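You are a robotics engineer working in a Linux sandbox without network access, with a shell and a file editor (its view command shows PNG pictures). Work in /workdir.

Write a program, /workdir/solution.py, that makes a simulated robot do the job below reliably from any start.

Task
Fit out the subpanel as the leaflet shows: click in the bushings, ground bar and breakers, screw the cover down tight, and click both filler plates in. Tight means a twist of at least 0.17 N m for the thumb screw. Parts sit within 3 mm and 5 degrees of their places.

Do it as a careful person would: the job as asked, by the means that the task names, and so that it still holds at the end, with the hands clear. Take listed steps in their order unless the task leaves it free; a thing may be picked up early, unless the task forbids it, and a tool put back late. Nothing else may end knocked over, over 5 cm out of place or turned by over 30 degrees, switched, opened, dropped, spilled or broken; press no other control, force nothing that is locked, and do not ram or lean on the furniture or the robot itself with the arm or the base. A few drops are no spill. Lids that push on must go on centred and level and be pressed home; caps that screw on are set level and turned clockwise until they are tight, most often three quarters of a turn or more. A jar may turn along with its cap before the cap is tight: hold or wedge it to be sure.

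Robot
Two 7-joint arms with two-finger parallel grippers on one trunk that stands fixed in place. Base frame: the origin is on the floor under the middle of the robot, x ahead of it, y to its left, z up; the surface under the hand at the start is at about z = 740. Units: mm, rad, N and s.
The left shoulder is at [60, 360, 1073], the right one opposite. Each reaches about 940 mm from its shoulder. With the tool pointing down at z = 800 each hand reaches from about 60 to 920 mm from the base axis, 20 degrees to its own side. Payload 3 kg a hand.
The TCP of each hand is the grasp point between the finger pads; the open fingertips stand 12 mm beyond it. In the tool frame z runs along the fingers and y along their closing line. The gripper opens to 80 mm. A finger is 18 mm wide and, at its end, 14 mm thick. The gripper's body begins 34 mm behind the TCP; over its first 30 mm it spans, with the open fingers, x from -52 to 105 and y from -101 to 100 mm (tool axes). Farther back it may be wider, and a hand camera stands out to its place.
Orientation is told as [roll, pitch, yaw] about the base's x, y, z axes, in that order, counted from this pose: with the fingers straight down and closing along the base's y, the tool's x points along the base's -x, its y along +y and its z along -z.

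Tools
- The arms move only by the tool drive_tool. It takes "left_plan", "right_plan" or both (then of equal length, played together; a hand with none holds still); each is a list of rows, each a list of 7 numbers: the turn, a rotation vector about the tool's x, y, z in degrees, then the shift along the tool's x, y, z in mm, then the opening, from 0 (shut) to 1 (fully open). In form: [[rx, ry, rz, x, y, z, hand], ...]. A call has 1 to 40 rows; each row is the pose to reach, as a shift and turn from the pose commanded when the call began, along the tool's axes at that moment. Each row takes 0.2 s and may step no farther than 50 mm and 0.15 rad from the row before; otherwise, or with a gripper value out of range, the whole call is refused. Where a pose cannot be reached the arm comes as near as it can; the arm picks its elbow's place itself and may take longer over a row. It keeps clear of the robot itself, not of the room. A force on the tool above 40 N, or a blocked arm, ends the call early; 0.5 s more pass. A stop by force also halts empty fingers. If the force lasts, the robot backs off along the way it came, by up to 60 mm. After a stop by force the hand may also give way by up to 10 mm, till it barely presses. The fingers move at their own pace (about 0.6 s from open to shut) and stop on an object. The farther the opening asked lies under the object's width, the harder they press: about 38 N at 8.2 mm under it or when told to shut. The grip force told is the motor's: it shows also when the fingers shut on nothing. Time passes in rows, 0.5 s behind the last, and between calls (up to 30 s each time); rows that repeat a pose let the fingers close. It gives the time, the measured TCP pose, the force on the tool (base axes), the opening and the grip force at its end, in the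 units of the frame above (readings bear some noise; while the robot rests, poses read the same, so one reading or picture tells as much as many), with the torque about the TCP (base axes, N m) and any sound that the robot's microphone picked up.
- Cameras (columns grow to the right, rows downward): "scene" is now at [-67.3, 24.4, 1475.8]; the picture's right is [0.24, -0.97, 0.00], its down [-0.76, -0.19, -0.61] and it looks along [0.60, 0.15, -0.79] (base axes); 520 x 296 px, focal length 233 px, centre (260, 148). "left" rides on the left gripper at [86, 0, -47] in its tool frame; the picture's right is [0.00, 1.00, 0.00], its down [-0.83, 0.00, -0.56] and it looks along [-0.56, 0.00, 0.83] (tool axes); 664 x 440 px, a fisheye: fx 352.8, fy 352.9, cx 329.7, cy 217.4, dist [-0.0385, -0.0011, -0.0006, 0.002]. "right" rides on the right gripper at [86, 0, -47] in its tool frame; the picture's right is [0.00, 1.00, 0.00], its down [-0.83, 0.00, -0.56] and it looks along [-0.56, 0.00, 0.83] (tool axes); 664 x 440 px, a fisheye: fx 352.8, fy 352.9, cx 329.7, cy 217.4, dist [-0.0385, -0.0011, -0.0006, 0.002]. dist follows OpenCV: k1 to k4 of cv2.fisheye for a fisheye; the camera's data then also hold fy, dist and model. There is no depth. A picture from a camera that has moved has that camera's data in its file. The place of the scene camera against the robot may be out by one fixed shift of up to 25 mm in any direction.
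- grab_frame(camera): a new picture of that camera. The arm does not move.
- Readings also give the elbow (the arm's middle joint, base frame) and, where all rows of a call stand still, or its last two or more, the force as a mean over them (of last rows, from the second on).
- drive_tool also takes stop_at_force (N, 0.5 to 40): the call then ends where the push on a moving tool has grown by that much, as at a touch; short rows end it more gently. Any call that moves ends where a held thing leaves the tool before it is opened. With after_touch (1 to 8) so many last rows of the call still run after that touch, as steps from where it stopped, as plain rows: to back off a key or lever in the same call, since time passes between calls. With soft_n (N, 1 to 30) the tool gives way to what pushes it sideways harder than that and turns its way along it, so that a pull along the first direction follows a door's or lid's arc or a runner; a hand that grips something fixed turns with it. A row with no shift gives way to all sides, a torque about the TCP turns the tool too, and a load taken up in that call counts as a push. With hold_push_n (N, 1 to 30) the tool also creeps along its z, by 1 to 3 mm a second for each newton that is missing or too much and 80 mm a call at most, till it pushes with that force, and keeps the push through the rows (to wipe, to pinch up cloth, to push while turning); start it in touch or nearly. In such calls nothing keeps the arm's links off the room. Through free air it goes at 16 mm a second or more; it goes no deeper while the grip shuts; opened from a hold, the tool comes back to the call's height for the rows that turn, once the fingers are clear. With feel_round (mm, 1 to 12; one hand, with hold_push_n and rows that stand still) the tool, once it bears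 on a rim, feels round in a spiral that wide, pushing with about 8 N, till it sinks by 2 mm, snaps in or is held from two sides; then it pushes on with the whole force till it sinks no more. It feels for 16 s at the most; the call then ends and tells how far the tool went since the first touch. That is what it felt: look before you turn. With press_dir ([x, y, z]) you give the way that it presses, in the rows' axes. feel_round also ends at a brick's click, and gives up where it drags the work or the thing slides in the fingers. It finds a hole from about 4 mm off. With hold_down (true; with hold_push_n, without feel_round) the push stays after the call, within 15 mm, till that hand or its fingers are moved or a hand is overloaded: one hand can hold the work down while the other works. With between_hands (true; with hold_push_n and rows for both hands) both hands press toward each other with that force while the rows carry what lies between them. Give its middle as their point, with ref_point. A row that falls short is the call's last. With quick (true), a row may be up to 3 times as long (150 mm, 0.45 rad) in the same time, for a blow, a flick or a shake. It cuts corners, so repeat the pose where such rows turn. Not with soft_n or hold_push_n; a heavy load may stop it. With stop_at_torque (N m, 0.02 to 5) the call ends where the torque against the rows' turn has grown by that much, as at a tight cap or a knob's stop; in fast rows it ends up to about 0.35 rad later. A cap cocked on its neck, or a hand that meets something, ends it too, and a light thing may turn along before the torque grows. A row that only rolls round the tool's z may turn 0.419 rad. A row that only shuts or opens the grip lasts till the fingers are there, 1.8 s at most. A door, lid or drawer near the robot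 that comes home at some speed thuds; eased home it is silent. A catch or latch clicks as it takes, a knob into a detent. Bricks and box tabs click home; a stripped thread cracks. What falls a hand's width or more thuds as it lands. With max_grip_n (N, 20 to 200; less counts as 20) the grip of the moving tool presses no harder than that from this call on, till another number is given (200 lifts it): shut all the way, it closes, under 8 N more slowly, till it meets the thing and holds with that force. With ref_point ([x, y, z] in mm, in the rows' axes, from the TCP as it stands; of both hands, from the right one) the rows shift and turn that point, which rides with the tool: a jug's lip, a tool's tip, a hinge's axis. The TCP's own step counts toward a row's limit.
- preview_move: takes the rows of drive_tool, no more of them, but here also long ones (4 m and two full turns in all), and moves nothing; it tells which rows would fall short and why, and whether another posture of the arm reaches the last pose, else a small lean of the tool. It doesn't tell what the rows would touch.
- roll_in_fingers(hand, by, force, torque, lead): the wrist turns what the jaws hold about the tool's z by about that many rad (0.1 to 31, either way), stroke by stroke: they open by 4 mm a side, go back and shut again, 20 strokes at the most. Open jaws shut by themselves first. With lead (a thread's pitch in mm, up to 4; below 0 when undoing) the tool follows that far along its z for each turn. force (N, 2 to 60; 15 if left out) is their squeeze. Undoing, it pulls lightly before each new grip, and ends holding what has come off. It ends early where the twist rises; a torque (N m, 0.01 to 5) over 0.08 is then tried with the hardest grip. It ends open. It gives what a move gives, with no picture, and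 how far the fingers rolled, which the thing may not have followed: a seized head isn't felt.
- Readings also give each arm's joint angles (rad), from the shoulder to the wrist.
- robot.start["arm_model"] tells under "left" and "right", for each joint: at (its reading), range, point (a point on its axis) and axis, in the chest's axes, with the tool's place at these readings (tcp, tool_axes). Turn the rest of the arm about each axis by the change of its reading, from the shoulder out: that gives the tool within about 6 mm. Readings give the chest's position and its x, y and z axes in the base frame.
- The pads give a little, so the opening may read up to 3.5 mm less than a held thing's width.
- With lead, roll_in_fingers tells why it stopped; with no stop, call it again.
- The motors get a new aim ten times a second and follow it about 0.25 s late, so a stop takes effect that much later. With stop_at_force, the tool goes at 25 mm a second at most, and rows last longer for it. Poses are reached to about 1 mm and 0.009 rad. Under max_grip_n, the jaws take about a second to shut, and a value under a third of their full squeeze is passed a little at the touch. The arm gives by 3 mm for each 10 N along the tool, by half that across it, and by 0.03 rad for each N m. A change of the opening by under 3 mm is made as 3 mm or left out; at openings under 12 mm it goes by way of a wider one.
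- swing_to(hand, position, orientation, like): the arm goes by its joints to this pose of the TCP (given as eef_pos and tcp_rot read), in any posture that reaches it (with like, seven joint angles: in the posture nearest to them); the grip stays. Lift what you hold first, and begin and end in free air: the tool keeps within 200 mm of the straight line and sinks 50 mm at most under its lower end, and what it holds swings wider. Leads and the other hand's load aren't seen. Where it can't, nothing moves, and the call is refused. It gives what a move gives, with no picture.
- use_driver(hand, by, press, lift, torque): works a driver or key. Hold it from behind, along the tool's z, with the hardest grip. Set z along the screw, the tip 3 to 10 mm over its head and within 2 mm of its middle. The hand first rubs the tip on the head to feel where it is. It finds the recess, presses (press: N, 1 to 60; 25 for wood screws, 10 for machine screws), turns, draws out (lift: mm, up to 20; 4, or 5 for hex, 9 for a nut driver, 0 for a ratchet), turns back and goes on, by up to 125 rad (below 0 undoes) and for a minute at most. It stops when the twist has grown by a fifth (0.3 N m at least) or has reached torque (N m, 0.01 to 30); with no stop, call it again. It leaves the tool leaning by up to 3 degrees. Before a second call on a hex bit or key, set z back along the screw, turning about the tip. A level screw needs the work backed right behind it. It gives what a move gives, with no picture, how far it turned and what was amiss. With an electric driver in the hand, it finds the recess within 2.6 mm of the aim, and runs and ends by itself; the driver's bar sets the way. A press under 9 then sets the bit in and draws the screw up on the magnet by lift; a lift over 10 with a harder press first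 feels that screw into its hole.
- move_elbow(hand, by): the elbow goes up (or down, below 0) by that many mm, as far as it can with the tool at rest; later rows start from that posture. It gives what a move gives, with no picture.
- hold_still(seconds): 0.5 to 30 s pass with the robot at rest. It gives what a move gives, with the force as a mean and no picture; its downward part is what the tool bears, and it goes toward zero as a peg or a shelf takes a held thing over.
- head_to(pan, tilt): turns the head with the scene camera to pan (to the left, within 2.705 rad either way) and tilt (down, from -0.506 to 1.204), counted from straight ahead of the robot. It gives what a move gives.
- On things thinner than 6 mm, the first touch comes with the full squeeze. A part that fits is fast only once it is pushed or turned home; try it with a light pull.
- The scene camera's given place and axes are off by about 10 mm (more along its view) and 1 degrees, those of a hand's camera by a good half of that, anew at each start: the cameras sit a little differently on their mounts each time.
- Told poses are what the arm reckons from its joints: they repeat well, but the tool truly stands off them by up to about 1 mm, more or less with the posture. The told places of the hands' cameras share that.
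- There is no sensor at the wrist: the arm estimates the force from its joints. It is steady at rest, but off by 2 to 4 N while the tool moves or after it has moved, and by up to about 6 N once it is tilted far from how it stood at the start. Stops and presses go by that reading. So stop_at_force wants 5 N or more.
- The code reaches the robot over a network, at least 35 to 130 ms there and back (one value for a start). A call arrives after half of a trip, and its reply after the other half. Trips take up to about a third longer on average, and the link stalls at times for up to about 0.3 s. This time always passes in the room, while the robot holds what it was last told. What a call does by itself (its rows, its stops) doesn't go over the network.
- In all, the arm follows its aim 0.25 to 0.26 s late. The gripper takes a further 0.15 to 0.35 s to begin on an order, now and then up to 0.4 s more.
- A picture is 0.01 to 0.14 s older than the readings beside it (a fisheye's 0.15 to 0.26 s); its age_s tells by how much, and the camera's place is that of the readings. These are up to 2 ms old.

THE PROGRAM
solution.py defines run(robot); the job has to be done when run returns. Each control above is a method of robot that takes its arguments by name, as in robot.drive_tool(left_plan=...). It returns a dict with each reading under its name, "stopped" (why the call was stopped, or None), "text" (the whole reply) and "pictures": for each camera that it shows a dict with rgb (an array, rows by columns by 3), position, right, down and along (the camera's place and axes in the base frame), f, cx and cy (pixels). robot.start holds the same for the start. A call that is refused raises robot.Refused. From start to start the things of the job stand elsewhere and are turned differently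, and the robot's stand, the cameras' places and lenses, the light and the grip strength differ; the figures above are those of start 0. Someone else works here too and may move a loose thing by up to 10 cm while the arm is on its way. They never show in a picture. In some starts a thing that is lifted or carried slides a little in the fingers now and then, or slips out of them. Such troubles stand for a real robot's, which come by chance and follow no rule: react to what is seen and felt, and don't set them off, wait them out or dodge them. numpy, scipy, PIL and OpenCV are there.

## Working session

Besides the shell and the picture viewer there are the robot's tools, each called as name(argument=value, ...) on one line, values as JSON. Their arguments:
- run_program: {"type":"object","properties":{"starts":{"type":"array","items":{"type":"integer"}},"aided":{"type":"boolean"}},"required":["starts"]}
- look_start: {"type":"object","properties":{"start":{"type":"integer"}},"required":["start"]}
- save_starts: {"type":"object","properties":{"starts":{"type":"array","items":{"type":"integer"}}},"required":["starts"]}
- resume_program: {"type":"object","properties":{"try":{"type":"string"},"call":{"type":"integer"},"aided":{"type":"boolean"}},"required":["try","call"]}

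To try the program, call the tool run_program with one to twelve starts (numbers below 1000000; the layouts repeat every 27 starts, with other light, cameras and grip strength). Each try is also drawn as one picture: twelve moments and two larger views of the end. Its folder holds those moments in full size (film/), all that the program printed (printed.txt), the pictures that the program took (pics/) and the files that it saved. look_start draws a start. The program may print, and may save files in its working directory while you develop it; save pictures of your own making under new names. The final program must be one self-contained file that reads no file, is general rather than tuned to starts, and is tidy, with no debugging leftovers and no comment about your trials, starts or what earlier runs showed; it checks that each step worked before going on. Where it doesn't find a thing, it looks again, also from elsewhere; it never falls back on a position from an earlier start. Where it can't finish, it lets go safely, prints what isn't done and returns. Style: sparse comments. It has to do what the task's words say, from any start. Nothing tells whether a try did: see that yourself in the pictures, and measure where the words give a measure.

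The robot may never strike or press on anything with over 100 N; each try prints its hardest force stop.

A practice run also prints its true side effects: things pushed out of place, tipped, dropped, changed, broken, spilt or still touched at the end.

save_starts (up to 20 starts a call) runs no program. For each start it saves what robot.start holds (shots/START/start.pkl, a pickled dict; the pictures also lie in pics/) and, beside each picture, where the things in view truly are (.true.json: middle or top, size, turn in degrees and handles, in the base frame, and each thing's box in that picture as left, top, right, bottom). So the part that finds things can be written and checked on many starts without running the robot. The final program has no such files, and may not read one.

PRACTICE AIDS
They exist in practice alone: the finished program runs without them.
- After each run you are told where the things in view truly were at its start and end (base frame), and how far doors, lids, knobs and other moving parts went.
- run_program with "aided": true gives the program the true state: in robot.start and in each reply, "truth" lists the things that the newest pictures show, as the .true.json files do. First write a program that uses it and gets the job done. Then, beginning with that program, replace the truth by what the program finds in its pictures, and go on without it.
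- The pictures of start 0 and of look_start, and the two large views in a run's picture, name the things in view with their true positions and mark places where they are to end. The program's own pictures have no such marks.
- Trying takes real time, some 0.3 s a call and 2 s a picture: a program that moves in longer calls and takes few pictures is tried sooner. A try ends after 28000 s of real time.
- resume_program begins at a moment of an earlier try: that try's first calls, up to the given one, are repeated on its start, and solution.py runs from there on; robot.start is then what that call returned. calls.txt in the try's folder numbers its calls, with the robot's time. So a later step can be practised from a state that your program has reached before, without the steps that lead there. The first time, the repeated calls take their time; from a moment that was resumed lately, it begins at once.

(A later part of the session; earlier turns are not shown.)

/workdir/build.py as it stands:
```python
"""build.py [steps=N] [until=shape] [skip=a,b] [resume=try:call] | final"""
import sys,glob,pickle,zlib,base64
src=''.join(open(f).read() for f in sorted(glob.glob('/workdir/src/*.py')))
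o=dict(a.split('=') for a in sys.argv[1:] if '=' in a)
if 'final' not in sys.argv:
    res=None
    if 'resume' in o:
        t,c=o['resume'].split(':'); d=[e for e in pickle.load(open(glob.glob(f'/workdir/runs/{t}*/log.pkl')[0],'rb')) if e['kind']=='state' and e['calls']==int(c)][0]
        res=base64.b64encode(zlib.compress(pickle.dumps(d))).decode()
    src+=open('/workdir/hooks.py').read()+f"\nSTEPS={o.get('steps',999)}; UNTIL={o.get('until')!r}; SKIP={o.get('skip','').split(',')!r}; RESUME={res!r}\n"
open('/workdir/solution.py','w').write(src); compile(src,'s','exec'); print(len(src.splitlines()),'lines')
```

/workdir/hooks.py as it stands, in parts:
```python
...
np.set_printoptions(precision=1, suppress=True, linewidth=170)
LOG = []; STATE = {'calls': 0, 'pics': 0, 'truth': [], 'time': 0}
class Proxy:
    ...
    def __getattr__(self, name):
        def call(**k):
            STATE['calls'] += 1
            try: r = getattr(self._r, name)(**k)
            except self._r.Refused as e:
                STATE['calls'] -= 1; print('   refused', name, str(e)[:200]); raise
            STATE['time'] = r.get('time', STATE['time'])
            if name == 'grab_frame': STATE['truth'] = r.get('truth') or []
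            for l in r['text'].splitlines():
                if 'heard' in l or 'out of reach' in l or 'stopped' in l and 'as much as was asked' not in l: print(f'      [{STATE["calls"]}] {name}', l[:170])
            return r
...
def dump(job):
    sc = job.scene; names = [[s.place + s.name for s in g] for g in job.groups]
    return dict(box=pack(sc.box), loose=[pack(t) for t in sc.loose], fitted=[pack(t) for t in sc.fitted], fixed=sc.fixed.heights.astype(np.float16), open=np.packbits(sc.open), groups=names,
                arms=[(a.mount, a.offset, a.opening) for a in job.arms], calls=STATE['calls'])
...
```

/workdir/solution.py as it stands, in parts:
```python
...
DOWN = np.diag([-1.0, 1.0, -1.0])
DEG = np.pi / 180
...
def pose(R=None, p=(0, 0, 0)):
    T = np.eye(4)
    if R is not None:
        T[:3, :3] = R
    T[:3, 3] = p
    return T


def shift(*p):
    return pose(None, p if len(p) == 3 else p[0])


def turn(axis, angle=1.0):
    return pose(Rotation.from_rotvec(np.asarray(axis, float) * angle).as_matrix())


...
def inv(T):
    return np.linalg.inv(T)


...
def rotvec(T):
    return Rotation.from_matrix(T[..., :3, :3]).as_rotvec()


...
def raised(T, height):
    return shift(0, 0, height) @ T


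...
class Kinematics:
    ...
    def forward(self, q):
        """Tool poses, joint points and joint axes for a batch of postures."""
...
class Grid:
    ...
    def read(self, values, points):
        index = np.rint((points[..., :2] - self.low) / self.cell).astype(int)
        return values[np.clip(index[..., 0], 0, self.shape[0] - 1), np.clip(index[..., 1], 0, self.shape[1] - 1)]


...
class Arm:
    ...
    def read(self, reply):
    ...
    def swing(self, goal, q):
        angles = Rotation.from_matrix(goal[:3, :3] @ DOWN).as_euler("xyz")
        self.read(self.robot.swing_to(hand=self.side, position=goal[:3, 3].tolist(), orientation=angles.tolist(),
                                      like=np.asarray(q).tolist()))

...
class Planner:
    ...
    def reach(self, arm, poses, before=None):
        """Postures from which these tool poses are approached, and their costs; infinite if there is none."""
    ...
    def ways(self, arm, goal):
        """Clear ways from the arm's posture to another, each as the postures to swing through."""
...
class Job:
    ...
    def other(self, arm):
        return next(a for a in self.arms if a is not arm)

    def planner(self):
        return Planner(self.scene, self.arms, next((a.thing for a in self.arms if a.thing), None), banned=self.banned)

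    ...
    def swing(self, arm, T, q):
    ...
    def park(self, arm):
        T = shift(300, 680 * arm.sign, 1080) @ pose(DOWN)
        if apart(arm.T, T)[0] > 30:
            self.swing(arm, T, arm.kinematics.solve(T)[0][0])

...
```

```bash
cd /workdir; cut -c1-190 runs/023_start64/printed.txt | grep -v "^  File\|^    [a-z~]" | tail -n +45 | head -190
```

```text
  pick bushing right [400.  10. 770.] tilt 0 w 27.4 
   [240|39] pick 1.0 [0.3 0.8 0. ] [-0.   0.   0.2] truth-est [ 0.8 -0.3 -0.5] tilt 0
  install  right [661.  59. 775.] tilt 0 w 27.4 hole 2
   [248|40] box 0.79 [-0.3 -0.2  0. ] [ 0.  0. -0.]
   [255|40] feel 0.5 [0.  0.5 0.6] [ 0.  -0.1  0.2]
   [263|40] touch 0.8 [-30.8  71.2  40.3]
      [264] drive_tool heard: snap
   [264|40] press True [-30.9  72.   39.1]
== call 267 t=428 wall=444 ground bar
  pick ground bar left [780. 302. 755.] tilt 0 w 16 
   [274|41] pick 0.57 [-0.2 -0.   0.8] [ 0.  -0.2 -0. ] truth-est [-1.2  1.2  0. ] tilt 90
  pass_over  right [460.  28. 976.] tilt 38 w 10 
  put_down  right [370.  40. 756.] tilt 0 w 10 
   [297|41] down 0.04 [-0.7 -0.7 -0. ] [-0.  -0.3 -0.4]
== call 300 t=493 wall=502 ground bar
  pick ground bar right [340.  70. 760.] tilt 0 w 10 
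   [304|42] pick 0.92 [ 1.7 -0.6  0. ] [-0.  -0.   0.2] truth-est [-0.2  0.4  0. ] tilt 0
  install  right [518.  29. 771.] tilt 12 w 10 its clips
   [312|43] box 0.77 [ 0.1  0.6 -0. ] [0.  0.  0.1]
   [321|43] feel 5.94 [-0.3  0.7  6.4] [ 0.4 -0.2 -0.1]
      [339] drive_tool heard: snap
   [340|43] touch 0.4 [  0.4 -72.2  39.4]
   [341|43] press True [  0.4 -71.8  39.4]
== call 344 t=553 wall=548 orange double breaker
  pick orange double breaker left [ 497. -205.  758.] tilt 44 w 42.0 
   [351|44] pick 0.62 [0.  0.4 0.3] [ 0. -0.  0.] truth-est [ 1.  -0.1  0.5] tilt 90
  put_down  left [340. 100. 796.] tilt 45 w 42.0 
   [361|44] down 1.91 [-1.   0.  -1.7] [ 0.   0.3 -0.2]
== call 364 t=591 wall=581 orange double breaker
  pick orange double breaker right [340. 100. 794.] tilt 0 w 42.0 
   [371|45] pick 0.92 [-1.2 -0.3  0. ] [ 0.  -0.  -0.1] truth-est [0.1 0.6 0. ] tilt 0
  install  right [590. 125. 820.] tilt 0 w 42.0 slot 1
   [379|46] box 0.8 [1.2 0.5 0. ] [0.  0.  0.1]
   [388|46] feel 1.4 [-1.2  0.3  1. ] [0.1 0.2 0.1]
      [389] drive_tool heard: snap
   [389|46] press True [-95.7   0.6  80.1]
== call 394 t=637 wall=620 green double breaker
  pick green double breaker right [ 351. -210.  763.] tilt 44 w 42.0 
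   [398|47] pick 0.71 [ 0.   0.2 -0.4] [-0.1 -0.  -0. ] truth-est [-0.4  0.1  0.5] tilt 90
  put_down  right [345.  71. 797.] tilt 45 w 42.0 
   [408|47] down 1.35 [-0.2  0.  -1.7] [-0.1  0.2 -0.4]
== call 411 t=669 wall=649 green double breaker
  pick green double breaker right [340.  70. 794.] tilt 0 w 42.0 
   [415|48] pick 0.99 [-2.1  0.2 -0. ] [ 0.  -0.   0.1] truth-est [0.  0.3 0. ] tilt 0
  install  right [590.  87. 820.] tilt 0 w 42.0 slot 3
   [423|49] box 0.63 [-1.2  0.6  0. ] [0. 0. 0.]
   [431|49] feel 1.3 [0.2 0.2 1.6] [ 0.  -0.3  0.2]
      [432] drive_tool heard: snap
   [432|49] press True [-57.4   0.4  80.1]
== call 437 t=708 wall=685 red breaker
  pick red breaker left [750.  22. 755.] tilt 0 w 42 
   [444|50] pick 0.55 [0.  0.3 0.1] [0.8 0.  0. ] truth-est [0.1 0.5 0. ] tilt 90
  put_down  left [355.  61. 754.] tilt 0 w 42 
   [453|50] down 0.4 [ 0.3 -0.5 -0.4] [ 0.2 -0.3 -0.2]
== call 456 t=745 wall=716 red breaker
  pick red breaker left [358.  60. 758.] tilt 14 w 42 
   [460|51] pick 0.84 [ 0.   0.4 -0. ] [0.8 0.  0. ] truth-est [-0.  -0.1  0. ] tilt 90
  put_down  left [334.  64. 793.] tilt 74 w 42 
   [469|51] down 0.63 [ 0.8 -0.7  0.4] [-0.2  0.1 -0.1]
== call 472 t=774 wall=740 red breaker
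  pick red breaker right [339.  69. 794.] tilt 0 w 42 
   [479|52] pick 0.84 [-0.7  0.1 -0. ] [-0.   0.  -0.4] truth-est [-0.6  0.6  0. ] tilt 0
  install  right [590.  56. 820.] tilt 0 w 42 slot 5
   [487|53] box 0.71 [-0.8  0.5  0. ] [ 0.  0. -0.]
   [496|53] feel 1.3 [0.1 0.1 1.4] [-0.  -0.2 -0.2]
      [497] drive_tool heard: snap
   [497|53] press True [-26.9   0.6  80.1]
== call 502 t=819 wall=785 yellow breaker
  pick yellow breaker right [ 424. -512.  756.] tilt 14 w 42 
   [506|54] pick 0.72 [0.  0.5 0.3] [ 0.4 -0.   0. ] truth-est [0.8 0.5 0. ] tilt 90
  put_down  right [335.  73. 793.] tilt 74 w 42 
   [516|54] down 1.36 [ 1.4  0.6 -0.1] [0.1 0.1 0.2]
== call 519 t=850 wall=811 yellow breaker
  pick yellow breaker right [338.  71. 794.] tilt 0 w 42 
   [524|55] pick 0.81 [0.3 0.8 0. ] [ 0.  -0.   0.1] truth-est [0.6 0.5 0. ] tilt 0
  install  right [590.  37. 820.] tilt 0 w 42 slot 6
   [532|56] box 0.75 [-0.2  0.7  0. ] [ 0.   0.  -0.1]
   [541|56] feel 1.3 [0.1 0.2 1.3] [-0.1  0.2 -0.2]
      [542] drive_tool heard: snap
   [542|56] press True [-6.9  0.5 80.4]
== call 547 t=892 wall=849 blue breaker
  pick blue breaker left [ 360. -355.  757.] tilt 22 w 42 
   [554|57] pick 0.75 [ 0.  -0.3  1.3] [0. 0. 0.] truth-est [ 0.5 -1.3  0. ] tilt 90
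  put_down  left [370.  63. 795.] tilt 67 w 42 
   [564|57] down 1.79 [ 1.8  0.  -0.3] [-0.1  0.  -0.1]
== call 567 t=930 wall=880 blue breaker
  pick blue breaker right [370.  68. 794.] tilt 0 w 42 
   [574|58] pick 0.97 [-0.7  0.7  0. ] [-0.   0.   0.2] truth-est [-0.7  0.3  0. ] tilt 0
  install  right [590.  18. 820.] tilt 0 w 42 slot 7
   [582|59] box 0.81 [-0.7  0.5  0. ] [ 0.   0.  -0.1]
   [591|59] feel 1.5 [0.1 0.3 1.5] [ 0.2 -0.  -0.2]
      [592] drive_tool heard: snap
   [592|59] press True [11.2  0.6 80.3]
== call 597 t=973 wall=918 red breaker
  pick red breaker right [ 696. -503.  757.] tilt 22 w 42 
   [601|60] pick 0.78 [ 0.  -0.6  0.2] [-0.5  0.   0. ] truth-est [0.7 0.8 0. ] tilt 90
  put_down  right [336.  77. 795.] tilt 67 w 42 
   [611|60] down 1.33 [ 1.1 -0.1 -0.8] [-0.1  0.2 -0.1]
== call 614 t=1003 wall=942 red breaker
  pick red breaker right [341.  68. 794.] tilt 0 w 42 
   [619|61] pick 0.93 [-0.4  0.1  0. ] [   0.    -0.  -179.8] truth-est [ 0.1 -0.4  0. ] tilt 0
== call 619 t=1009 wall=946 red breaker
  pick red breaker left [339.  72. 794.] tilt 0 w 42 
   [626|62] pick 0.9 [ 0.4  0.5 -0. ] [-0.  -0.  -0.4] truth-est [ 0.7 -0.5  0. ] tilt 0
  install  left [590.  -0. 820.] tilt 0 w 42 slot 8
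   [634|63] box 0.74 [-1.3  0.   0. ] [ 0.   0.  -0.1]
      [640] drive_tool heard: pop, pop
      [642] drive_tool heard: snap
   [643|63] feel 4.0 [0.5 0.3 4. ] [-0.1  0.  -0. ]
      [644] drive_tool heard: pop
      [645] drive_tool heard: snap
   [649|63] feel 1.2 [1.  0.3 1.2] [-0.   0.   0.1]
== call 654 t=1058 wall=990 yellow breaker
  pick yellow breaker left [ 352. -116.  757.] tilt 22 w 42 
   [658|64] pick 0.77 [-0.  -0.1  0.7] [  0.   -0.2 180. ] truth-est [-0.4  0.9  0. ] tilt 90
== call 658 t=1064 wall=995 yellow breaker
  pick yellow breaker left [ 353. -117.  757.] tilt 22 w 42 
   [662|65] pick 0.81 [ 0.  -0.1 -0.4] [0.2 0.  0. ] truth-est [-0.1  0.5  0. ] tilt 90
  put_down  left [340.   2. 794.] tilt 67 w 42 
   [671|65] down 0.74 [ 0.5  0.  -0.7] [0.1 0.1 0.3]
== call 674 t=1093 wall=1018 yellow breaker
  pick yellow breaker left [340.   8. 794.] tilt 0 w 42 
   [678|66] pick 0.91 [0.6 0.  0. ] [ 0.   0.  -0.3] truth-est [-0.  -0.4  0. ] tilt 0
  install  left [590. -20. 820.] tilt 0 w 42 slot 9
   [686|67] box 0.77 [-1.4  0.1  0. ] [ 0.   0.  -0.1]
   [695|67] feel 1.0 [ 0.7 -0.4  0.9] [ 0.  -0.1  0.2]
      [696] drive_tool heard: snap
   [696|67] press True [49.3  0.  79.9]
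== call 701 t=1131 wall=1051 blue breaker
  pick blue breaker right [ 624. -259.  757.] tilt 22 w 42 
   [707|68] pick 0.81 [-0.  -0.1  0.8] [-0.1 -0.   0. ] truth-est [0.9 1.  0. ] tilt 90
  put_down  right [340.  19. 795.] tilt 67 w 42 
   [717|68] down 1.9 [ 1.8  0.1 -0.7] [0.  0.  0.1]
== call 720 t=1164 wall=1080 blue breaker
  pick blue breaker left [340.   8. 794.] tilt 0 w 42 
   [727|69] pick 0.98 [ 0.1 -0.6  0. ] [   0.     0.  -179.8] truth-est [0.6 0.1 0. ] tilt 0
== call 727 t=1176 wall=1088 blue breaker
  pick blue breaker right [339.  12. 794.] tilt 0 w 42 
   [734|70] pick 0.98 [-0.3 -0.4  0. ] [ 0.   0.  -0.2] truth-est [0.2 0.4 0. ] tilt 0
  install  right [590. -38. 820.] tilt 0 w 42 slot 10
   [742|71] box 0.78 [-0.9  0.5 -0. ] [0. 0. 0.]
   [749|71] feel 5.9 [-0.9  0.8  6.5] [ 0.2  0.5 -0.2]
   [755|71] feel 5.7 [0.9 0.5 5.8] [ 0.2  0.1 -0.2]
   [761|71] feel 5.8 [0.7 0.4 5.5] [-0.3 -0.2 -0.2]
   [767|71] feel 11.5 [ 0.2  1.4 11.1] [-0.3 -0.3 -0.1]
      [770] drive_tool heard: pop
   [773|71] feel 12.4 [-2.4 -0.6 12.9] [-0.2  0.5  0.1]
   [779|71] feel 5.8 [-1.3 -0.3  6. ] [0.1 0.2 0. ]
   [783|71] feel 11.7 [-0.6 -0.7 12.2] [0.2 0.4 0.2]
   [789|71] feel 14.5 [ 1.6  2.9 14.5] [ 0.2 -0.  -0.5]
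   [795|71] feel 13.3 [-0.7  3.9 13.4] [0.4 0.1 0.1]
   [799|71] feel 10.9 [-1.8  0.6 11. ] [0.2 0.1 0.1]
   [805|71] feel 8.0 [-1.7 -0.3  8.1] [0.5 0.1 0. ]
   [810|71] feel 11.8 [-0.5 -1.  12. ] [0.2 0.2 0. ]
   [816|71] feel 14.6 [ 2.3 -1.5 14.6] [-0.3 -0.   0.1]
the blue breaker does not go into slot 10
  put_down  right [370.  11. 794.] tilt 0 w 42 
   [824|71] down 4.9 [ 0.1 -1.4 -4.9] [ 0.3  0.3 -0.1]
== call 842 t=1311 wall=1213 blue breaker
  pick blue breaker right [369.  13. 794.] tilt 0 w 42 
   [846|77] pick 0.83 [-0.  -0.3 -0. ] [-0.  0. -0.] truth-est [-0.3 -0.2  0. ] tilt 0
  install  right [590. -39. 820.] tilt 0 w 42 slot 10
   [854|78] box 0.79 [-0.8  0.5  0. ] [ 0.  0. -0.]
   [863|78] feel 2.5 [0.4 0.2 2.4] [ 0.1 -0.1  0.1]
      [864] drive_tool heard: snap
   [864|78] press True [67.4  0.7 80.3]
== call 869 t=1352 wall=1251 cover
   [875|79] box 0.84 [-1.2  0.2  0. ] [ 0.   0.  -0.1]
  pick cover left [624. 425. 773.] tilt 0 w 14 
   [879|80] pick 1.0 [-0.9  0.2  0. ] [ 0.   0.  -0.1] truth-est [0.2 1.9 0. ] tilt 0
  install  left [546.  30. 835.] tilt 0 w 14 the box
   [894|80] feel 11.1 [ 0.6  0.4 11.5] [ 0.5 -0.3 -0.1]
   [900|80] feel 17.4 [ 2.   0.1 17.8] [ 0.5 -0.2  0.1]
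   [906|80] feel 22.6 [ 0.9  0.8 22.6] [-0.  -0.3 -0.1]
   [912|80] feel 22.6 [-0.2  0.8 22.7] [ 0.1 -0.1  0.1]
   [918|80] feel 14.4 [-2.6  0.4 14.5] [0.2 0.3 0.1]
   [924|80] feel 11.5 [ 0.3 -1.3 11.8] [ 0.4 -0.3  0.1]
   [929|80] feel 16.5 [ 0.7  0.4 17. ] [0.6 0.1 0.1]
   [935|80] feel 22.0 [ 2.1  0.8 22. ] [ 0.  -0.1  0.1]
      [938] drive_tool heard: pop, pop
      [939] drive_tool heard: snap
   [941|80] feel 23.0 [ 0.8  1.9 23.2] [ 0.3  0.1 -0.3]
   [947|80] feel 19.3 [-2.   1.2 19.5] [0.3 0.1 0.1]
   [953|80] feel 18.1 [-2.1 -0.1 18.6] [ 0.6 -0.4  0.1]
   [959|80] feel 18.1 [-0.4 -0.8 18.6] [0.7 0.2 0. ]
      [963] drive_tool heard: pop, pop, pop
      [964] drive_tool heard: snap
      [965] drive_tool heard: pop
   [965|80] feel 19.9 [ 6.  -1.9 20.1] [ 0.3 -0.6  0.1]
the cover does not go into the box
```

View /workdir/runs/023_start64/film.png

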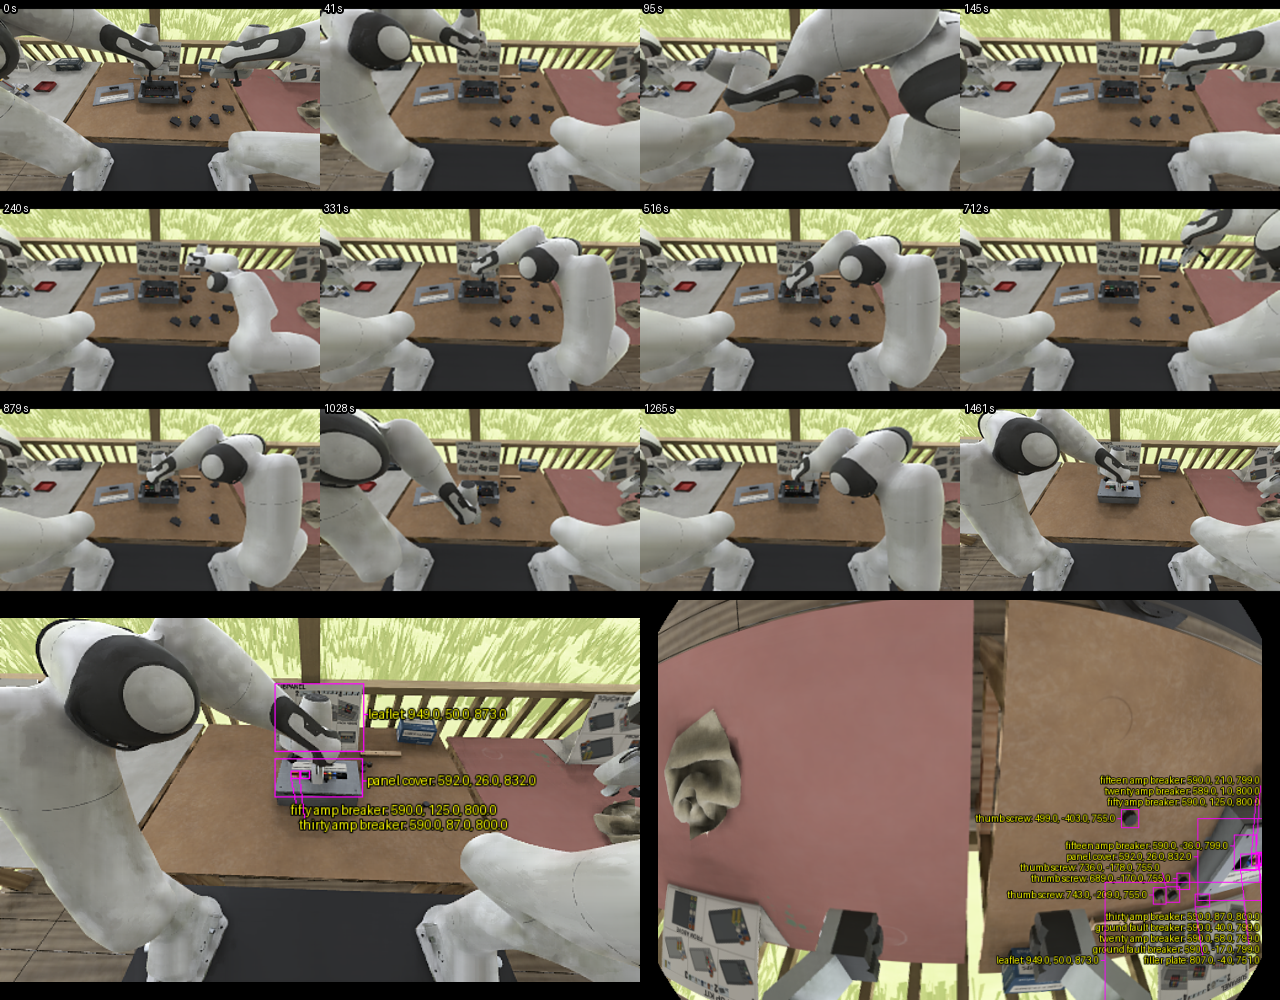

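```bash
cd /workdir; for s in 67 70; do echo "######## $s"; cut -c1-170 runs/023_start$s/printed.txt | awk '/== call.* cover/{f=1} f' | head -62; done
```

```text
######## 67
== call 952 t=1530 wall=1353 cover
   [957|118] box 0.82 [ 0.3 -0.2  0. ] [ 0.   0.  -0.1]
  pick cover left [626. 624. 773.] tilt 0 w 14 
   [961|119] pick 1.0 [ 0.2 -0.4  0. ] [ 0.   0.  -0.1] truth-est [ 0.5 -0.1  0. ] tilt 0
  install  left [546. 181. 835.] tilt 0 w 14 the box
   [975|119] feel 8.7 [-0.3  0.1  8.8] [ 0.1  0.1 -0. ]
   [981|119] feel 0.0 [1.4 0.5 0.1] [ 0.2 -0.2 -0. ]
== call 986 t=1586 wall=1401 thumb screw
  pick thumb screw right [756. -68. 772.] tilt 0 w 24 
   [992|120] pick 0.97 [-0.2 -0.7  0. ] [0.  0.  0.3] truth-est [0.  1.9 0. ] tilt 0
  install  right [508.  36. 834.] tilt 0 w 24 corner 2
   [1000|121] box 0.25 [1.1 1.3 0. ] [0.  0.  0.1]
   [1007|121] feel 6.8 [-0.9  0.7  7.5] [ 0.3  0.1 -0. ]
   [1013|121] feel 7.3 [ 1.4 -0.1  7.6] [ 0.2  0.  -0. ]
   [1019|121] feel 2.1 [-0.5  1.4  2.4] [0.2 0.  0.1]
   [1031|121] roll None [143.1 -82.4  93.9]
   [1032|121] roll None [143.  -82.7  92.4]
      [1033] roll_in_fingers stopped: the twist at the wrist rose to the torque asked for
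   [1033|121] roll the twist at the wrist rose to the torque asked for [143.2 -82.9  92.1]
      [1035] drive_tool stopped in row 3 (right hand): the torque grew by the amount asked; the commanded pose is now the measured one
   [1035|121] twist stopped in row 3 (right hand): the torque grew by the amount asked; the commanded pose is now the measured one [143.2 -82.9  92.1]
== call 1038 t=1806 wall=1562 thumb screw
  pick thumb screw right [765.  -4. 772.] tilt 0 w 24 
   [1042|122] pick 0.91 [-0.1  0.2  0. ] [0.  0.  0.2] truth-est [-0.4  0.4  0. ] tilt 0
  install  right [673.  36. 834.] tilt 0 w 24 corner 3
   [1050|123] box 0.53 [0.5 1.5 0. ] [ 0.   0.  -0.2]
   [1059|123] feel 0.6 [-1.6 -0.3  1.1] [0.  0.2 0. ]
   [1071|123] roll None [143.9  83.4  93.7]
   [1072|123] roll None [142.4  83.3  90.9]
      [1073] roll_in_fingers stopped: the twist at the wrist rose to the torque asked for
   [1073|123] roll the twist at the wrist rose to the torque asked for [143.5  83.8  90.8]
      [1075] drive_tool stopped in row 9 (right hand): the torque grew by the amount asked; the commanded pose is now the measured one
   [1075|123] twist stopped in row 9 (right hand): the torque grew by the amount asked; the commanded pose is now the measured one [143.5  83.7  90.8]
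== call 1078 t=2013 wall=1712 thumb screw
  pick thumb screw right [ 787. -218.  768.] tilt 7 w 24 
   [1082|124] pick 0.94 [-0.3  0.1  0. ] [0.  0.  0.3] truth-est [0.3 0.6 0. ] tilt 0
  install  right [509. 326. 830.] tilt 7 w 24 corner 4
   [1090|125] box 0.31 [0.6 1.3 0. ] [ 0.   0.  -0.1]
   [1098|125] feel 8.7 [-0.7  0.2  8.7] [0.  0.  0.1]
   [1104|125] feel 7.2 [2.2 0.2 7.2] [0.  0.  0.1]
   [1110|125] feel 7.3 [0.4 1.9 7.4] [-0.1 -0.1  0.1]
   [1116|125] feel 7.1 [-0.5  1.8  7.2] [-0.1 -0.1  0.1]
   [1121|125] feel 9.2 [-1.8  0.7  9.2] [0.  0.  0.1]
   [1127|125] feel 9.2 [-1.5 -1.7  9.4] [ 0.4  0.1 -0.5]
   [1133|125] feel 1.9 [ 0.8 -0.4  2.1] [0.2 0.  0.1]
   refused swing_to it found no way there; nothing moved
   refused swing_to it found no way there; nothing moved
   refused swing_to it found no way there; nothing moved
   refused swing_to it found no way there; nothing moved
the right arm finds no clear way
== call 1157 t=2109 wall=1795 thumb screw
  pick thumb screw left [508. 323. 835.] tilt 0 w 24 
the thumb screw is not where it was
== call 1178 t=2137 wall=1821 thumb screw
  pick thumb screw left [508. 323. 835.] tilt 0 w 24 
the thumb screw is not where it was
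== call 1197 t=2160 wall=1842 thumb screw
  pick thumb screw left [508. 323. 835.] tilt 0 w 24 
the thumb screw is not where it was
not done: thumb screw in corner 1
not done: thumb screw in corner 4
== call 1216 t=2183 wall=1863 filler plate
######## 70
== call 814 t=1258 wall=1193 cover
   [817|82] box 0.87 [-0.7 -0.3  0. ] [ 0.   0.  -0.1]
  pick cover left [639. 429. 773.] tilt 0 w 14 
   [821|83] pick 0.97 [-1.  -0.2  0. ] [ 0.   0.  -0.1] truth-est [0.2 0.6 0. ] tilt 0
  install  left [546.  30. 835.] tilt 0 w 14 the box
   [836|83] feel 8.8 [ 0.2 -0.4  8.7] [-0.2  0.1  0.1]
   [842|83] feel 7.9 [ 0.3 -0.2  8.1] [0.3 0.2 0.3]
   [848|83] feel 11.6 [ 0.9  0.2 11.6] [-0.   0.2  0.3]
   [854|83] feel 11.5 [-0.9  0.4 11.6] [ 0.2  0.3 -0.1]
   [860|83] feel 11.5 [-0.9  0.4 11.7] [0.3 0.1 0.3]
   [866|83] feel 0.3 [-0.7 -0.4  0.5] [ 0.3  0.1 -0.2]
== call 871 t=1334 wall=1265 thumb screw
  pick thumb screw right [ 757. -164.  772.] tilt 0 w 24 
   [878|84] pick 1.0 [0.1 0.1 0. ] [ 0.   0.  -0.5] truth-est [-95.7 104.3   1. ] tilt 0
  install  right [507. 174. 834.] tilt 0 w 24 corner 4
   [886|85] box 0.0 [0. 0. 0.] [ 0.  0. -0.]
   [894|85] feel 6.4 [0.1 0.2 7.1] [-0.1 -0.3  0. ]
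   [900|85] feel 1.7 [ 1.3 -0.1  2.2] [-0.1 -0.2 -0. ]
   [912|85] roll None [-143.6  -83.5   93.9]
   [913|85] roll None [-142.7  -83.2   90.2]
      [914] roll_in_fingers stopped: the twist at the wrist rose to the torque asked for
   [914|85] roll the twist at the wrist rose to the torque asked for [-143.1  -83.1   90.1]
      [916] drive_tool stopped in row 6 (right hand): the torque grew by the amount asked; the commanded pose is now the measured one
   [916|85] twist stopped in row 6 (right hand): the torque grew by the amount asked; the commanded pose is now the measured one [-143.1  -83.1   90.1]
== call 919 t=1571 wall=1448 thumb screw
  pick thumb screw right [ 620. -348.  772.] tilt 0 w 24 
   [923|86] pick 1.0 [-0.2 -0.1  0. ] [ 0.   0.  -0.4] truth-est [0.4 0.3 0. ] tilt 0
  install  right [ 673. -114.  834.] tilt 0 w 24 corner 3
   [931|87] box 0.54 [-0.3  0.   0. ] [0. 0. 0.]
   [939|87] feel 1.5 [-1.3  0.8  1.5] [ 0.   0.  -0.3]
   [951|87] roll None [143.1  82.9  93.7]
   [952|87] roll None [143.2  83.   91.5]
      [953] roll_in_fingers stopped: the twist at the wrist rose to the torque asked for
   [953|87] roll the twist at the wrist rose to the torque asked for [143.3  83.5  91.4]
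      [955] drive_tool stopped in row 3 (right hand): the torque grew by the amount asked; the commanded pose is now the measured one
   [955|87] twist stopped in row 3 (right hand): the torque grew by the amount asked; the commanded pose is now the measured one [143.4  83.5  91.3]
== call 958 t=1786 wall=1600 thumb screw
  pick thumb screw right [ 560. -421.  772.] tilt 0 w 24 
   [962|88] pick 1.0 [-0.2 -0.2  0. ] [ 0.   0.  -0.4] truth-est [0.2 0.4 0. ] tilt 0
  install  right [ 507. -114.  833.] tilt 0 w 24 corner 2
   [970|89] box 0.68 [ 0.5 -0.   0. ] [0. 0. 0.]
   [979|89] feel 2.1 [-1.4 -0.6  1.6] [-0.  -0.2  0.1]
   [990|89] roll None [142.4 -82.9  93. ]
   [991|89] roll None [142.8 -83.2  91. ]
      [992] roll_in_fingers stopped: the twist at the wrist rose to the torque asked for
   [992|89] roll the twist at the wrist rose to the torque asked for [142.8 -82.8  90.8]
      [994] drive_tool stopped in row 3 (right hand): the torque grew by the amount asked; the commanded pose is now the measured one
   [994|89] twist stopped in row 3 (right hand): the torque grew by the amount asked; the commanded pose is now the measured one [142.8 -82.8  90.8]
== call 997 t=1995 wall=1755 thumb screw
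  pick thumb screw right [ 554. -355.  768.] tilt 7 w 24 
   [1001|90] pick 1.0 [0.1 0.1 0. ] [ 0.   0.  -0.6] truth-est [-0.6 -0.2  0. ] tilt 0
  install  right [673. 174. 830.] tilt 7 w 24 corner 1
   [1009|91] box 0.0 [0. 0. 0.] [ 0.  0. -0.]
   [1018|91] feel 4.5 [-0.3  0.   4.1] [ 0.   0.2 -0.1]
   refused swing_to it found no way there; nothing moved
   refused swing_to it found no way there; nothing moved
   refused swing_to it found no way there; nothing moved
   refused swing_to it found no way there; nothing moved
the right arm finds no clear way
== call 1042 t=2060 wall=1810 thumb screw
  pick thumb screw left [673. 174. 839.] tilt 0 w 24 
the thumb screw is not where it was
```

```bash
cd /workdir; for s in 67 70 80; do echo "######## $s"; cut -c1-150 runs/023_start$s/printed.txt | awk '/== call.* cover/{f=0} /== call.*orange/{f=1} f' | grep -v "^  File\|^    [a-z~]\|== call\|press True\|\] pick " | head -90; done
```

```text
######## 67
  pick orange double breaker left [301. -84. 758.] tilt 44 w 42.0 
  put_down  left [339. 160. 796.] tilt 45 w 42.0 
   [383|48] down 2.78 [-1.7  0.9 -2.3] [ 0.5 -0.   0.1]
  pick orange double breaker left [340. 160. 794.] tilt 0 w 42.0 
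  pick orange double breaker left [341. 159. 794.] tilt 0 w 42.0 
  install  left [590. 275. 820.] tilt 0 w 42.0 slot 1
   [402|51] box 0.76 [ 0. -0.  0.] [0. 0. 0.]
   [410|51] feel 1.5 [0.  0.5 1.5] [-0.1  0.  -0.1]
      [411] drive_tool heard: snap
  pick green double breaker left [395.  35. 768.] tilt 7 w 41.0 
  put_down  left [358.  11. 769.] tilt 7 w 41.0 
   [429|52] down -0.0 [ 0.5 -0.1  0.1] [-0.1 -0.   0.1]
  pick green double breaker right [393. -20. 766.] tilt 30 w 42.0 
  put_down  right [365. 105. 796.] tilt 59 w 42.0 
   [448|53] down 1.85 [ 1.3 -0.3 -1.4] [0.1 0.1 0.1]
  pick green double breaker left [370. 100. 794.] tilt 0 w 42.0 
  install  left [590. 237. 821.] tilt 0 w 42.0 slot 3
   [466|55] box 0.76 [1.2 0.1 0. ] [ 0.  0. -0.]
   [475|55] feel 1.1 [-0.4  0.1  0.9] [-0.2  0.2  0. ]
      [476] drive_tool heard: snap
  pick red breaker right [ 585. -334.  757.] tilt 22 w 42 
  pick red breaker right [ 585. -334.  757.] tilt 22 w 42 
  put_down  right [365. 105. 794.] tilt 67 w 42 
   refused swing_to it found no way there; nothing moved
   refused swing_to it found no way there; nothing moved
   refused swing_to it found no way there; nothing moved
   refused swing_to it found no way there; nothing moved
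the right arm finds no clear way
  put_down  right [351.  88. 757.] tilt 22 w 42 
   [503|57] down 0.3 [-0.9  0.3  0. ] [-0.1  0.1 -0.2]
  pick red breaker right [351.  89. 757.] tilt 22 w 42 
  put_down  right [365. 105. 795.] tilt 67 w 42 
   refused swing_to it found no way there; nothing moved
   refused swing_to it found no way there; nothing moved
   refused swing_to it found no way there; nothing moved
   refused swing_to it found no way there; nothing moved
the right arm finds no clear way
  put_down  right [351.  89. 757.] tilt 22 w 42 
   [537|63] down 0.2 [ 0.   0.4 -0.2] [-0.   0.1 -0.1]
  pick red breaker right [350.  88. 757.] tilt 22 w 42 
  put_down  right [365. 105. 795.] tilt 67 w 42 
   refused swing_to it found no way there; nothing moved
   refused swing_to it found no way there; nothing moved
   refused swing_to it found no way there; nothing moved
   refused swing_to it found no way there; nothing moved
the right arm finds no clear way
  put_down  right [351.  89. 757.] tilt 22 w 42 
   [577|69] down -0.0 [ 0.1 -0.9 -0. ] [ 0.  -0.  -0.2]
  pick red breaker right [349.  89. 757.] tilt 22 w 42 
  put_down  right [365. 105. 795.] tilt 67 w 42 
   refused swing_to it found no way there; nothing moved
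   refused swing_to it found no way there; nothing moved
   refused swing_to it found no way there; nothing moved
   refused swing_to it found no way there; nothing moved
the right arm finds no clear way
  put_down  right [351.  89. 757.] tilt 22 w 42 
   [617|75] down -0.11 [ 0.9  0.4 -0.2] [ 0.  -0.2  0.1]
not done: red breaker in slot 5
  pick yellow breaker left [745. 126. 794.] tilt 0 w 42 
  install  left [590. 187. 820.] tilt 0 w 42 slot 6
   [650|82] box 0.77 [-0.8  0.2  0. ] [ 0.   0.  -0.1]
   [657|82] feel 1.4 [ 0.8 -0.   1.4] [ 0.  -0.1  0.1]
      [658] drive_tool heard: snap
  pick blue breaker right [ 709. -305.  758.] tilt 14 w 42 
  put_down  right [332. 225. 794.] tilt 74 w 42 
   refused swing_to it found no way there; nothing moved
   refused swing_to it found no way there; nothing moved
   refused swing_to it found no way there; nothing moved
   refused swing_to it found no way there; nothing moved
the right arm finds no clear way
  put_down  right [349. 220. 758.] tilt 15 w 42 
   [682|83] down 0.2 [-0.1  0.1 -0.2] [ 0.1 -0.3  0. ]
  pick blue breaker right [350. 220. 756.] tilt 14 w 42 
  put_down  right [335. 223. 794.] tilt 74 w 42 
   refused swing_to it found no way there; nothing moved
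   refused swing_to it found no way there; nothing moved
   refused swing_to it found no way there; nothing moved
   refused swing_to it found no way there; nothing moved
the right arm finds no clear way
  put_down  right [349. 220. 756.] tilt 15 w 42 
   [714|89] down -1.02 [0.5 0.  0.9] [ 0.  -0.2  0.1]
  pick blue breaker right [348. 220. 757.] tilt 22 w 42 
  put_down  right [332. 224. 795.] tilt 67 w 42 
   refused swing_to it found no way there; nothing moved
   refused swing_to it found no way there; nothing moved
   refused swing_to it found no way there; nothing moved
   refused swing_to it found no way there; nothing moved
the right arm finds no clear way
  put_down  right [351. 239. 758.] tilt 22 w 42 
   [750|95] down -0.2 [-0.5  0.   0.4] [-0.1  0.1 -0.2]
######## 70
  pick orange double breaker right [ 432. -434.  763.] tilt 44 w 42.0 
  put_down  right [342.  74. 798.] tilt 44 w 42.0 
   [322|42] down 0.76 [-0.3 -0.1 -0.8] [0.  0.4 0. ]
  pick orange double breaker right [340.  70. 794.] tilt 0 w 42.0 
  install  right [590. 124. 820.] tilt 0 w 42.0 slot 1
   [337|44] box 0.85 [ 0.6 -0.4  0. ] [ 0.   0.  -0.1]
   [346|44] feel 5.1 [-0.9 -0.1  4.2] [ 0.   0.6 -0. ]
   [352|44] feel 8.6 [0.6 1.2 8.5] [0.2 0.1 0.5]
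   [357|44] feel 5.7 [-0.8  1.   5.2] [0.3 0.3 0.1]
   [363|44] feel 1.5 [-1.1  0.1  1.4] [ 0.2  0.1 -0.2]
      [364] drive_tool heard: snap
  pick green double breaker right [ 535. -195.  794.] tilt 0 w 42.0 
  install  right [590.  87. 820.] tilt 0 w 42.0 slot 3
   [381|46] box 0.73 [-0.9 -0.2  0. ] [ 0.  0. -0.]
   [388|46] feel 1.3 [-0.   0.2  1.4] [-0.2 -0.1 -0.1]
      [389] drive_tool heard: snap
  pick red breaker right [ 654. -252.  755.] tilt 0 w 41 
  put_down  right [365.  36. 754.] tilt 0 w 41 
   [407|47] down 0.28 [-0.6  0.5 -0.3] [ 0.4 -0.1  0.1]
  pick red breaker right [351.  81. 757.] tilt 22 w 42 
  pick red breaker right [351.  82. 757.] tilt 22 w 42 
  put_down  right [362.  40. 794.] tilt 67 w 42 
   [429|49] down 1.61 [ 1.3 -0.9 -1.2] [ 0.2 -0.2 -0.1]
  pick red breaker left [368.  40. 794.] tilt 0 w 42 
  install  left [590.  57. 820.] tilt 0 w 42 slot 5
   [447|51] box 0.76 [-1.4 -0.2  0. ] [ 0.   0.  -0.1]
      [452] drive_tool heard: pop
      [453] drive_tool heard: pop
      [455] drive_tool heard: snap
   [455|51] feel 11.5 [ 0.3  0.  11.5] [ 0.1  0.1 -0.1]
      [456] drive_tool heard: pop
      [457] drive_tool heard: snap
   [461|51] feel 3.0 [1.  0.1 3.1] [ 0.1 -0.1  0.2]
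  pick yellow breaker left [ 346. -325.  757.] tilt 22 w 42 
   refused swing_to it found no way there; nothing moved
   refused swing_to it found no way there; nothing moved
   refused swing_to it found no way there; nothing moved
   refused swing_to it found no way there; nothing moved
the left arm finds no clear way
  pick yellow breaker left [ 346. -325.  757.] tilt 22 w 42 
  put_down  left [370.  33. 795.] tilt 67 w 42 
   [502|57] down 1.44 [ 1.5  0.4 -0.2] [ 0.1  0.1 -0.1]
  pick yellow breaker left [370.  38. 794.] tilt 0 w 42 
  install  left [590.  37. 820.] tilt 0 w 42 slot 6
   [518|59] box 0.73 [-1.4 -0.2  0. ] [ 0.   0.  -0.1]
   [527|59] feel 6.8 [ 0.6 -0.2  6.8] [-0.2 -0.1 -0.1]
   [533|59] feel 1.2 [ 1.4 -0.2  1.2] [ 0.1  0.2 -0.1]
      [534] drive_tool heard: snap
  pick blue breaker left [ 290. -128.  757.] tilt 7 w 42 
the left hand met something on its way to the blue breaker
  pick blue breaker left [ 290. -128.  757.] tilt 7 w 42 
  put_down  left [336.   3. 792.] tilt 82 w 42 
   [583|66] down 0.51 [ 0.5  0.7 -0.3] [-0.3 -0.1 -0.1]
  pick blue breaker right [341.  12. 794.] tilt 0 w 42 
  pick blue breaker left [339.   7. 794.] tilt 0 w 42 
  install  left [590.  19. 820.] tilt 0 w 42 slot 7
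   [608|69] box 0.69 [-1.2 -0.3  0. ] [ 0.   0.  -0.1]
      [615] drive_tool heard: pop
      [616] drive_tool heard: snap
   [617|69] feel 5.8 [0.5 0.8 5.8] [ 0.1 -0.  -0.4]
      [618] drive_tool heard: pop
      [619] drive_tool heard: snap
   [622|69] feel 1.1 [ 1.3 -0.1  1.1] [-0.1  0.1  0.1]
  pick red breaker right [ 872. -266.  757.] tilt 22 w 42 
  put_down  right [363.  42. 795.] tilt 67 w 42 
   [644|70] down 0.98 [1.1 0.7 0.1] [-0.1  0.  -0.2]
  pick red breaker left [372.  39. 794.] tilt 0 w 42 
  pick red breaker left [368.  40. 794.] tilt 0 w 42 
  install  left [590.  -1. 820.] tilt 0 w 42 slot 8
   [666|73] box 0.71 [-1.3 -0.4  0. ] [ 0.   0.  -0.2]
      [674] drive_tool heard: pop
   [675|73] feel 8.0 [ 0.1 -1.   8.1] [ 0.   0.2 -0.2]
   [681|73] feel 1.4 [1.5 0.3 1.3] [-0.  -0.1 -0.2]
      [682] drive_tool heard: snap
  pick yellow breaker right [ 413. -144.  757.] tilt 7 w 41 
  put_down  right [357.   9. 757.] tilt 7 w 41 
   [703|74] down -0.9 [-0.2 -0.2  0.9] [0.1 0.  0.1]
  pick yellow breaker right [355.  55. 757.] tilt 22 w 42 
  put_down  right [370.  48. 795.] tilt 67 w 42 
   [721|75] down 1.17 [ 1.2  0.  -0.3] [0.1 0.1 0.1]
  pick yellow breaker right [370.  42. 794.] tilt 0 w 42 
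  install  right [590. -20. 821.] tilt 0 w 42 slot 9
   [737|77] box 0.76 [-1.3 -0.2  0. ] [ 0.  0. -0.]
      [744] drive_tool heard: pop
   [746|77] feel 6.9 [-0.2  0.7  6.7] [ 0.5 -0.2  0.2]
   [752|77] feel 0.8 [0.7 0.3 0.9] [0.3 0.1 0.3]
      [753] drive_tool heard: snap
  pick blue breaker right [ 722. -490.  757.] tilt 22 w 42 
  put_down  right [362.  10. 795.] tilt 67 w 42 
   [772|78] down 0.95 [1.1 0.2 0.3] [-0.3  0.2  0.1]
######## 80
  pick orange double breaker left [ 665. -204.  766.] tilt 30 w 42.0 
  put_down  left [345. 195. 796.] tilt 60 w 42.0 
   [393|67] down 1.04 [ 1.1 -0.5 -0.1] [0.  0.2 0.3]
  pick orange double breaker right [340. 190. 794.] tilt 0 w 42.0 
  install  right [590. 225. 820.] tilt 0 w 42.0 slot 1
   [410|69] box 0.77 [ 0.6 -0.7  0. ] [0.  0.  0.1]
   [419|69] feel 4.7 [-0.8  0.3  4.5] [ 0.1  0.1 -0. ]
   [425|69] feel 8.7 [0.4 0.5 8.5] [-0.   0.1  0. ]
   [431|69] feel 3.6 [-1.1  0.3  2.6] [-0.1  0.6 -0.1]
   [437|69] feel 1.2 [-1.1  1.5  1.4] [ 0.3 -0.1  0.1]
      [438] drive_tool heard: snap
  pick green double breaker left [405.  31. 764.] tilt 15 w 41.0 
      [457] drive_tool stopped in row 4 (left hand): the held thing left the tool; the commanded pose is now the measured one
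the green double breaker slipped out of the left hand
  pick green double breaker left [402.  25. 768.] tilt 7 w 41.0 
  put_down  left [363.  42. 768.] tilt 7 w 41.0 
   [487|76] down 1.0 [ 0.   0.6 -1. ] [-0.2 -0.1  0.1]
  pick green double breaker right [351.  90. 766.] tilt 30 w 42.0 
      [502] drive_tool stopped in row 5 (right hand): the held thing left the tool; the commanded pose is now the measured one
the green double breaker slipped out of the right hand
  pick green double breaker right [352. 121. 758.] tilt 45 w 42.0 
  put_down  right [340.  70. 797.] tilt 45 w 42.0 
   [538|83] down 1.05 [-0.8 -0.8 -0.7] [ 0.3 -0.  -0. ]
  pick green double breaker right [340.  70. 794.] tilt 0 w 42.0 
  install  right [590. 187. 820.] tilt 0 w 42.0 slot 3
   [553|85] box 0.76 [-0.2 -0.6  0. ] [ 0.  0. -0.]
   [561|85] feel 0.9 [-0.4  0.5  1. ] [-0.  -0.1 -0.2]
      [562] drive_tool heard: snap
  pick red breaker right [ 712. -362.  758.] tilt 15 w 42 
  pick red breaker right [ 711. -362.  758.] tilt 15 w 42 
  put_down  right [368.  78. 793.] tilt 74 w 42 
   [585|87] down 1.79 [ 1.8 -0.9 -0.1] [0.1 0.1 0.1]
  pick red breaker right [371.  68. 794.] tilt 0 w 42 
  pick red breaker right [370.  72. 794.] tilt 0 w 42 
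  install  right [590. 156. 820.] tilt 0 w 42 slot 5
   [605|90] box 0.76 [-0.2 -0.6  0. ] [ 0.   0.  -0.1]
   [610|90] feel 1.1 [-0.2  0.1  1.1] [ 0.2  0.1 -0.2]
      [611] drive_tool heard: snap
  pick yellow breaker left [787.  37. 756.] tilt 15 w 42 
  put_down  left [355.  55. 756.] tilt 15 w 42 
   [633|91] down -0.5 [-1.2 -0.1  0.2] [ 0.2 -0.1  0.1]
  pick yellow breaker left [355.  55. 757.] tilt 22 w 42 
  put_down  left [336.  63. 795.] tilt 67 w 42 
   [649|92] down 1.53 [ 1.4  0.  -0.5] [-0.   0.1 -0.1]
  pick yellow breaker right [339.  68. 794.] tilt 0 w 42 
      [663] drive_tool stopped in row 3 (right hand): the held thing left the tool; the commanded pose is now the measured one
the yellow breaker slipped out of the right hand
      [665] drive_tool stopped in row 2 (right hand): the held thing left the tool; the commanded pose is now the measured one
  pick yellow breaker left [ 284. -114.  756.] tilt 15 w 42 
  put_down  left [368. 184. 793.] tilt 74 w 42 
   [696|99] down 1.97 [ 2.  -0.4 -0.2] [-0.1 -0.1  0. ]
  pick yellow breaker right [369. 188. 794.] tilt 0 w 42 
  install  right [590. 137. 820.] tilt 0 w 42 slot 6
   [713|101] box 0.83 [-0.5 -0.5  0. ] [ 0.   0.  -0.1]
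   [721|101] feel 1.1 [0.  0.5 1.1] [-0.   0.   0.1]
      [722] drive_tool heard: snap
  pick blue breaker right [745. -58. 759.] tilt 7 w 42 
  put_down  right [370. 206. 758.] tilt 7 w 42 
   [740|102] down 0.3 [-0.5 -0.4 -0.2] [-0.1 -0.1  0.2]
  pick blue breaker right [370. 212. 757.] tilt 22 w 42 
  pick blue breaker right [370. 211. 757.] tilt 22 w 42 
  put_down  right [362. 192. 795.] tilt 67 w 42 
   refused swing_to it found no way there; nothing moved
   refused swing_to it found no way there; nothing moved
   refused swing_to it found no way there; nothing moved
   refused swing_to it found no way there; nothing moved
the right arm finds no clear way
  put_down  right [319. 214. 758.] tilt 22 w 42 
      [759] drive_tool stopped in row 3 (right hand): the held thing left the tool; the commanded pose is now the measured one
Traceback (most recent call last):
<run_path>.Trouble: the right arm finds no clear way

During handling of the above exception, another exception occurred:

Traceback (most recent call last):
<run_path>.Lost: the blue breaker slipped out of the right hand
END call 759 t 1247.3 wall 1142
```

```bash
cd /workdir; mkdir -p exps; cat > exps/swing.py <<'E'

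def run(robot):
    job = Job(Proxy(robot)); sc = job.scene
    seed = int(abs(robot.start['pictures']['left']['position'][0] * 1000 + robot.start['pictures']['scene']['position'][1] * 1000)) % 10000
    rng = np.random.default_rng(seed); out = []
    for arm in job.arms:
        job.park(job.other(arm)); n = 0
        pl = job.planner()
        while n < 70:
            tilt = rng.choice([0, 0, 15, 30, 45, 67, 75]) * DEG
            p = (rng.uniform(300, 700), arm.sign * rng.uniform(-380, 100), rng.uniform(915, 960))
            T = shift(*p) @ turn(Z, rng.uniform(0, 6.28)) @ turn(Y, tilt) @ pose(DOWN)
            q, c = pl.reach(arm, raised(T, -125)[None] if tilt < 0.1 and 0 else T[None], T[None])
            if not np.isfinite(c[0]): continue
            way = next(pl.ways(arm, q[0]), None)
            if way is None: continue
            n += 1
            for k, via in enumerate(way):
                G = T if k == len(way) - 1 else arm.kinematics.forward(via[None])[0][0]
                e = dict(side=arm.side, q0=arm.q.copy(), T0=arm.T.copy(), q=via, T=G, last=k == len(way) - 1, other=job.other(arm).q.copy())
                try:
                    arm.swing(G, via); e.update(ok=True, q1=arm.q.copy(), T1=arm.T.copy(), stopped=arm.stopped); out.append(e)
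                except robot.Refused as r:
                    e.update(ok=False, why=str(r)); M = inv(arm.T) @ G
                    try: e['preview'] = robot.preview_move(**{arm.side + '_plan': [[*(rotvec(M) / DEG).tolist(), *M[:3, 3].tolist(), 1.0]]})['text']
                    except robot.Refused as r: e['preview'] = 'refused ' + str(r)
                    out.append(e); break
    pickle.dump(out, open('swings.pkl', 'wb'))
    print(len(out), sum(not e['ok'] for e in out))
E
cat > ex.sh <<'E'
#!/bin/bash
# ex.sh name [build options]
n=$1; shift; python /workdir/build.py "$@" && cat /workdir/exps/$n.py >> /workdir/solution.py && python -c "compile(open('/workdir/solution.py').read(),'s','exec')"
E
chmod +x ex.sh; sed -i "s/print('   refused', name, str(e)\[:200\]); raise/QUIET or print('   refused', name, str(e)[:200]); raise/; s/^LOG = \[\]; /QUIET = False; LOG = []; /" hooks.py; echo "QUIET=True" >> exps/swing.py; ./ex.sh swing; grep -n "^7[4-5][0-9] " runs/023_start80/calls.txt
```

```text
2034 lines
740:740 1213.2 s drive_tool
741:741 1214.4 s drive_tool
742:742 1215.8 s drive_tool
743:743 1216.9 s drive_tool
744:744 1221.8 s swing_to
745:745 1223.1 s drive_tool
746:746 1224.2 s hold_still
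747:747 1224.2 s grab_frame
748:748 1225.5 s swing_to
749:749 1226.3 s drive_tool
750:750 1227.3 s hold_still
751:751 1227.4 s grab_frame
752:752 1228.4 s drive_tool
753:753 1232.0 s drive_tool
754:754 1233.8 s drive_tool
755:755 1235.2 s drive_tool
756:756 1236.7 s drive_tool
757:757 1238.5 s swing_to
758:758 1246.0 s swing_to
759:759 1247.3 s drive_tool
```

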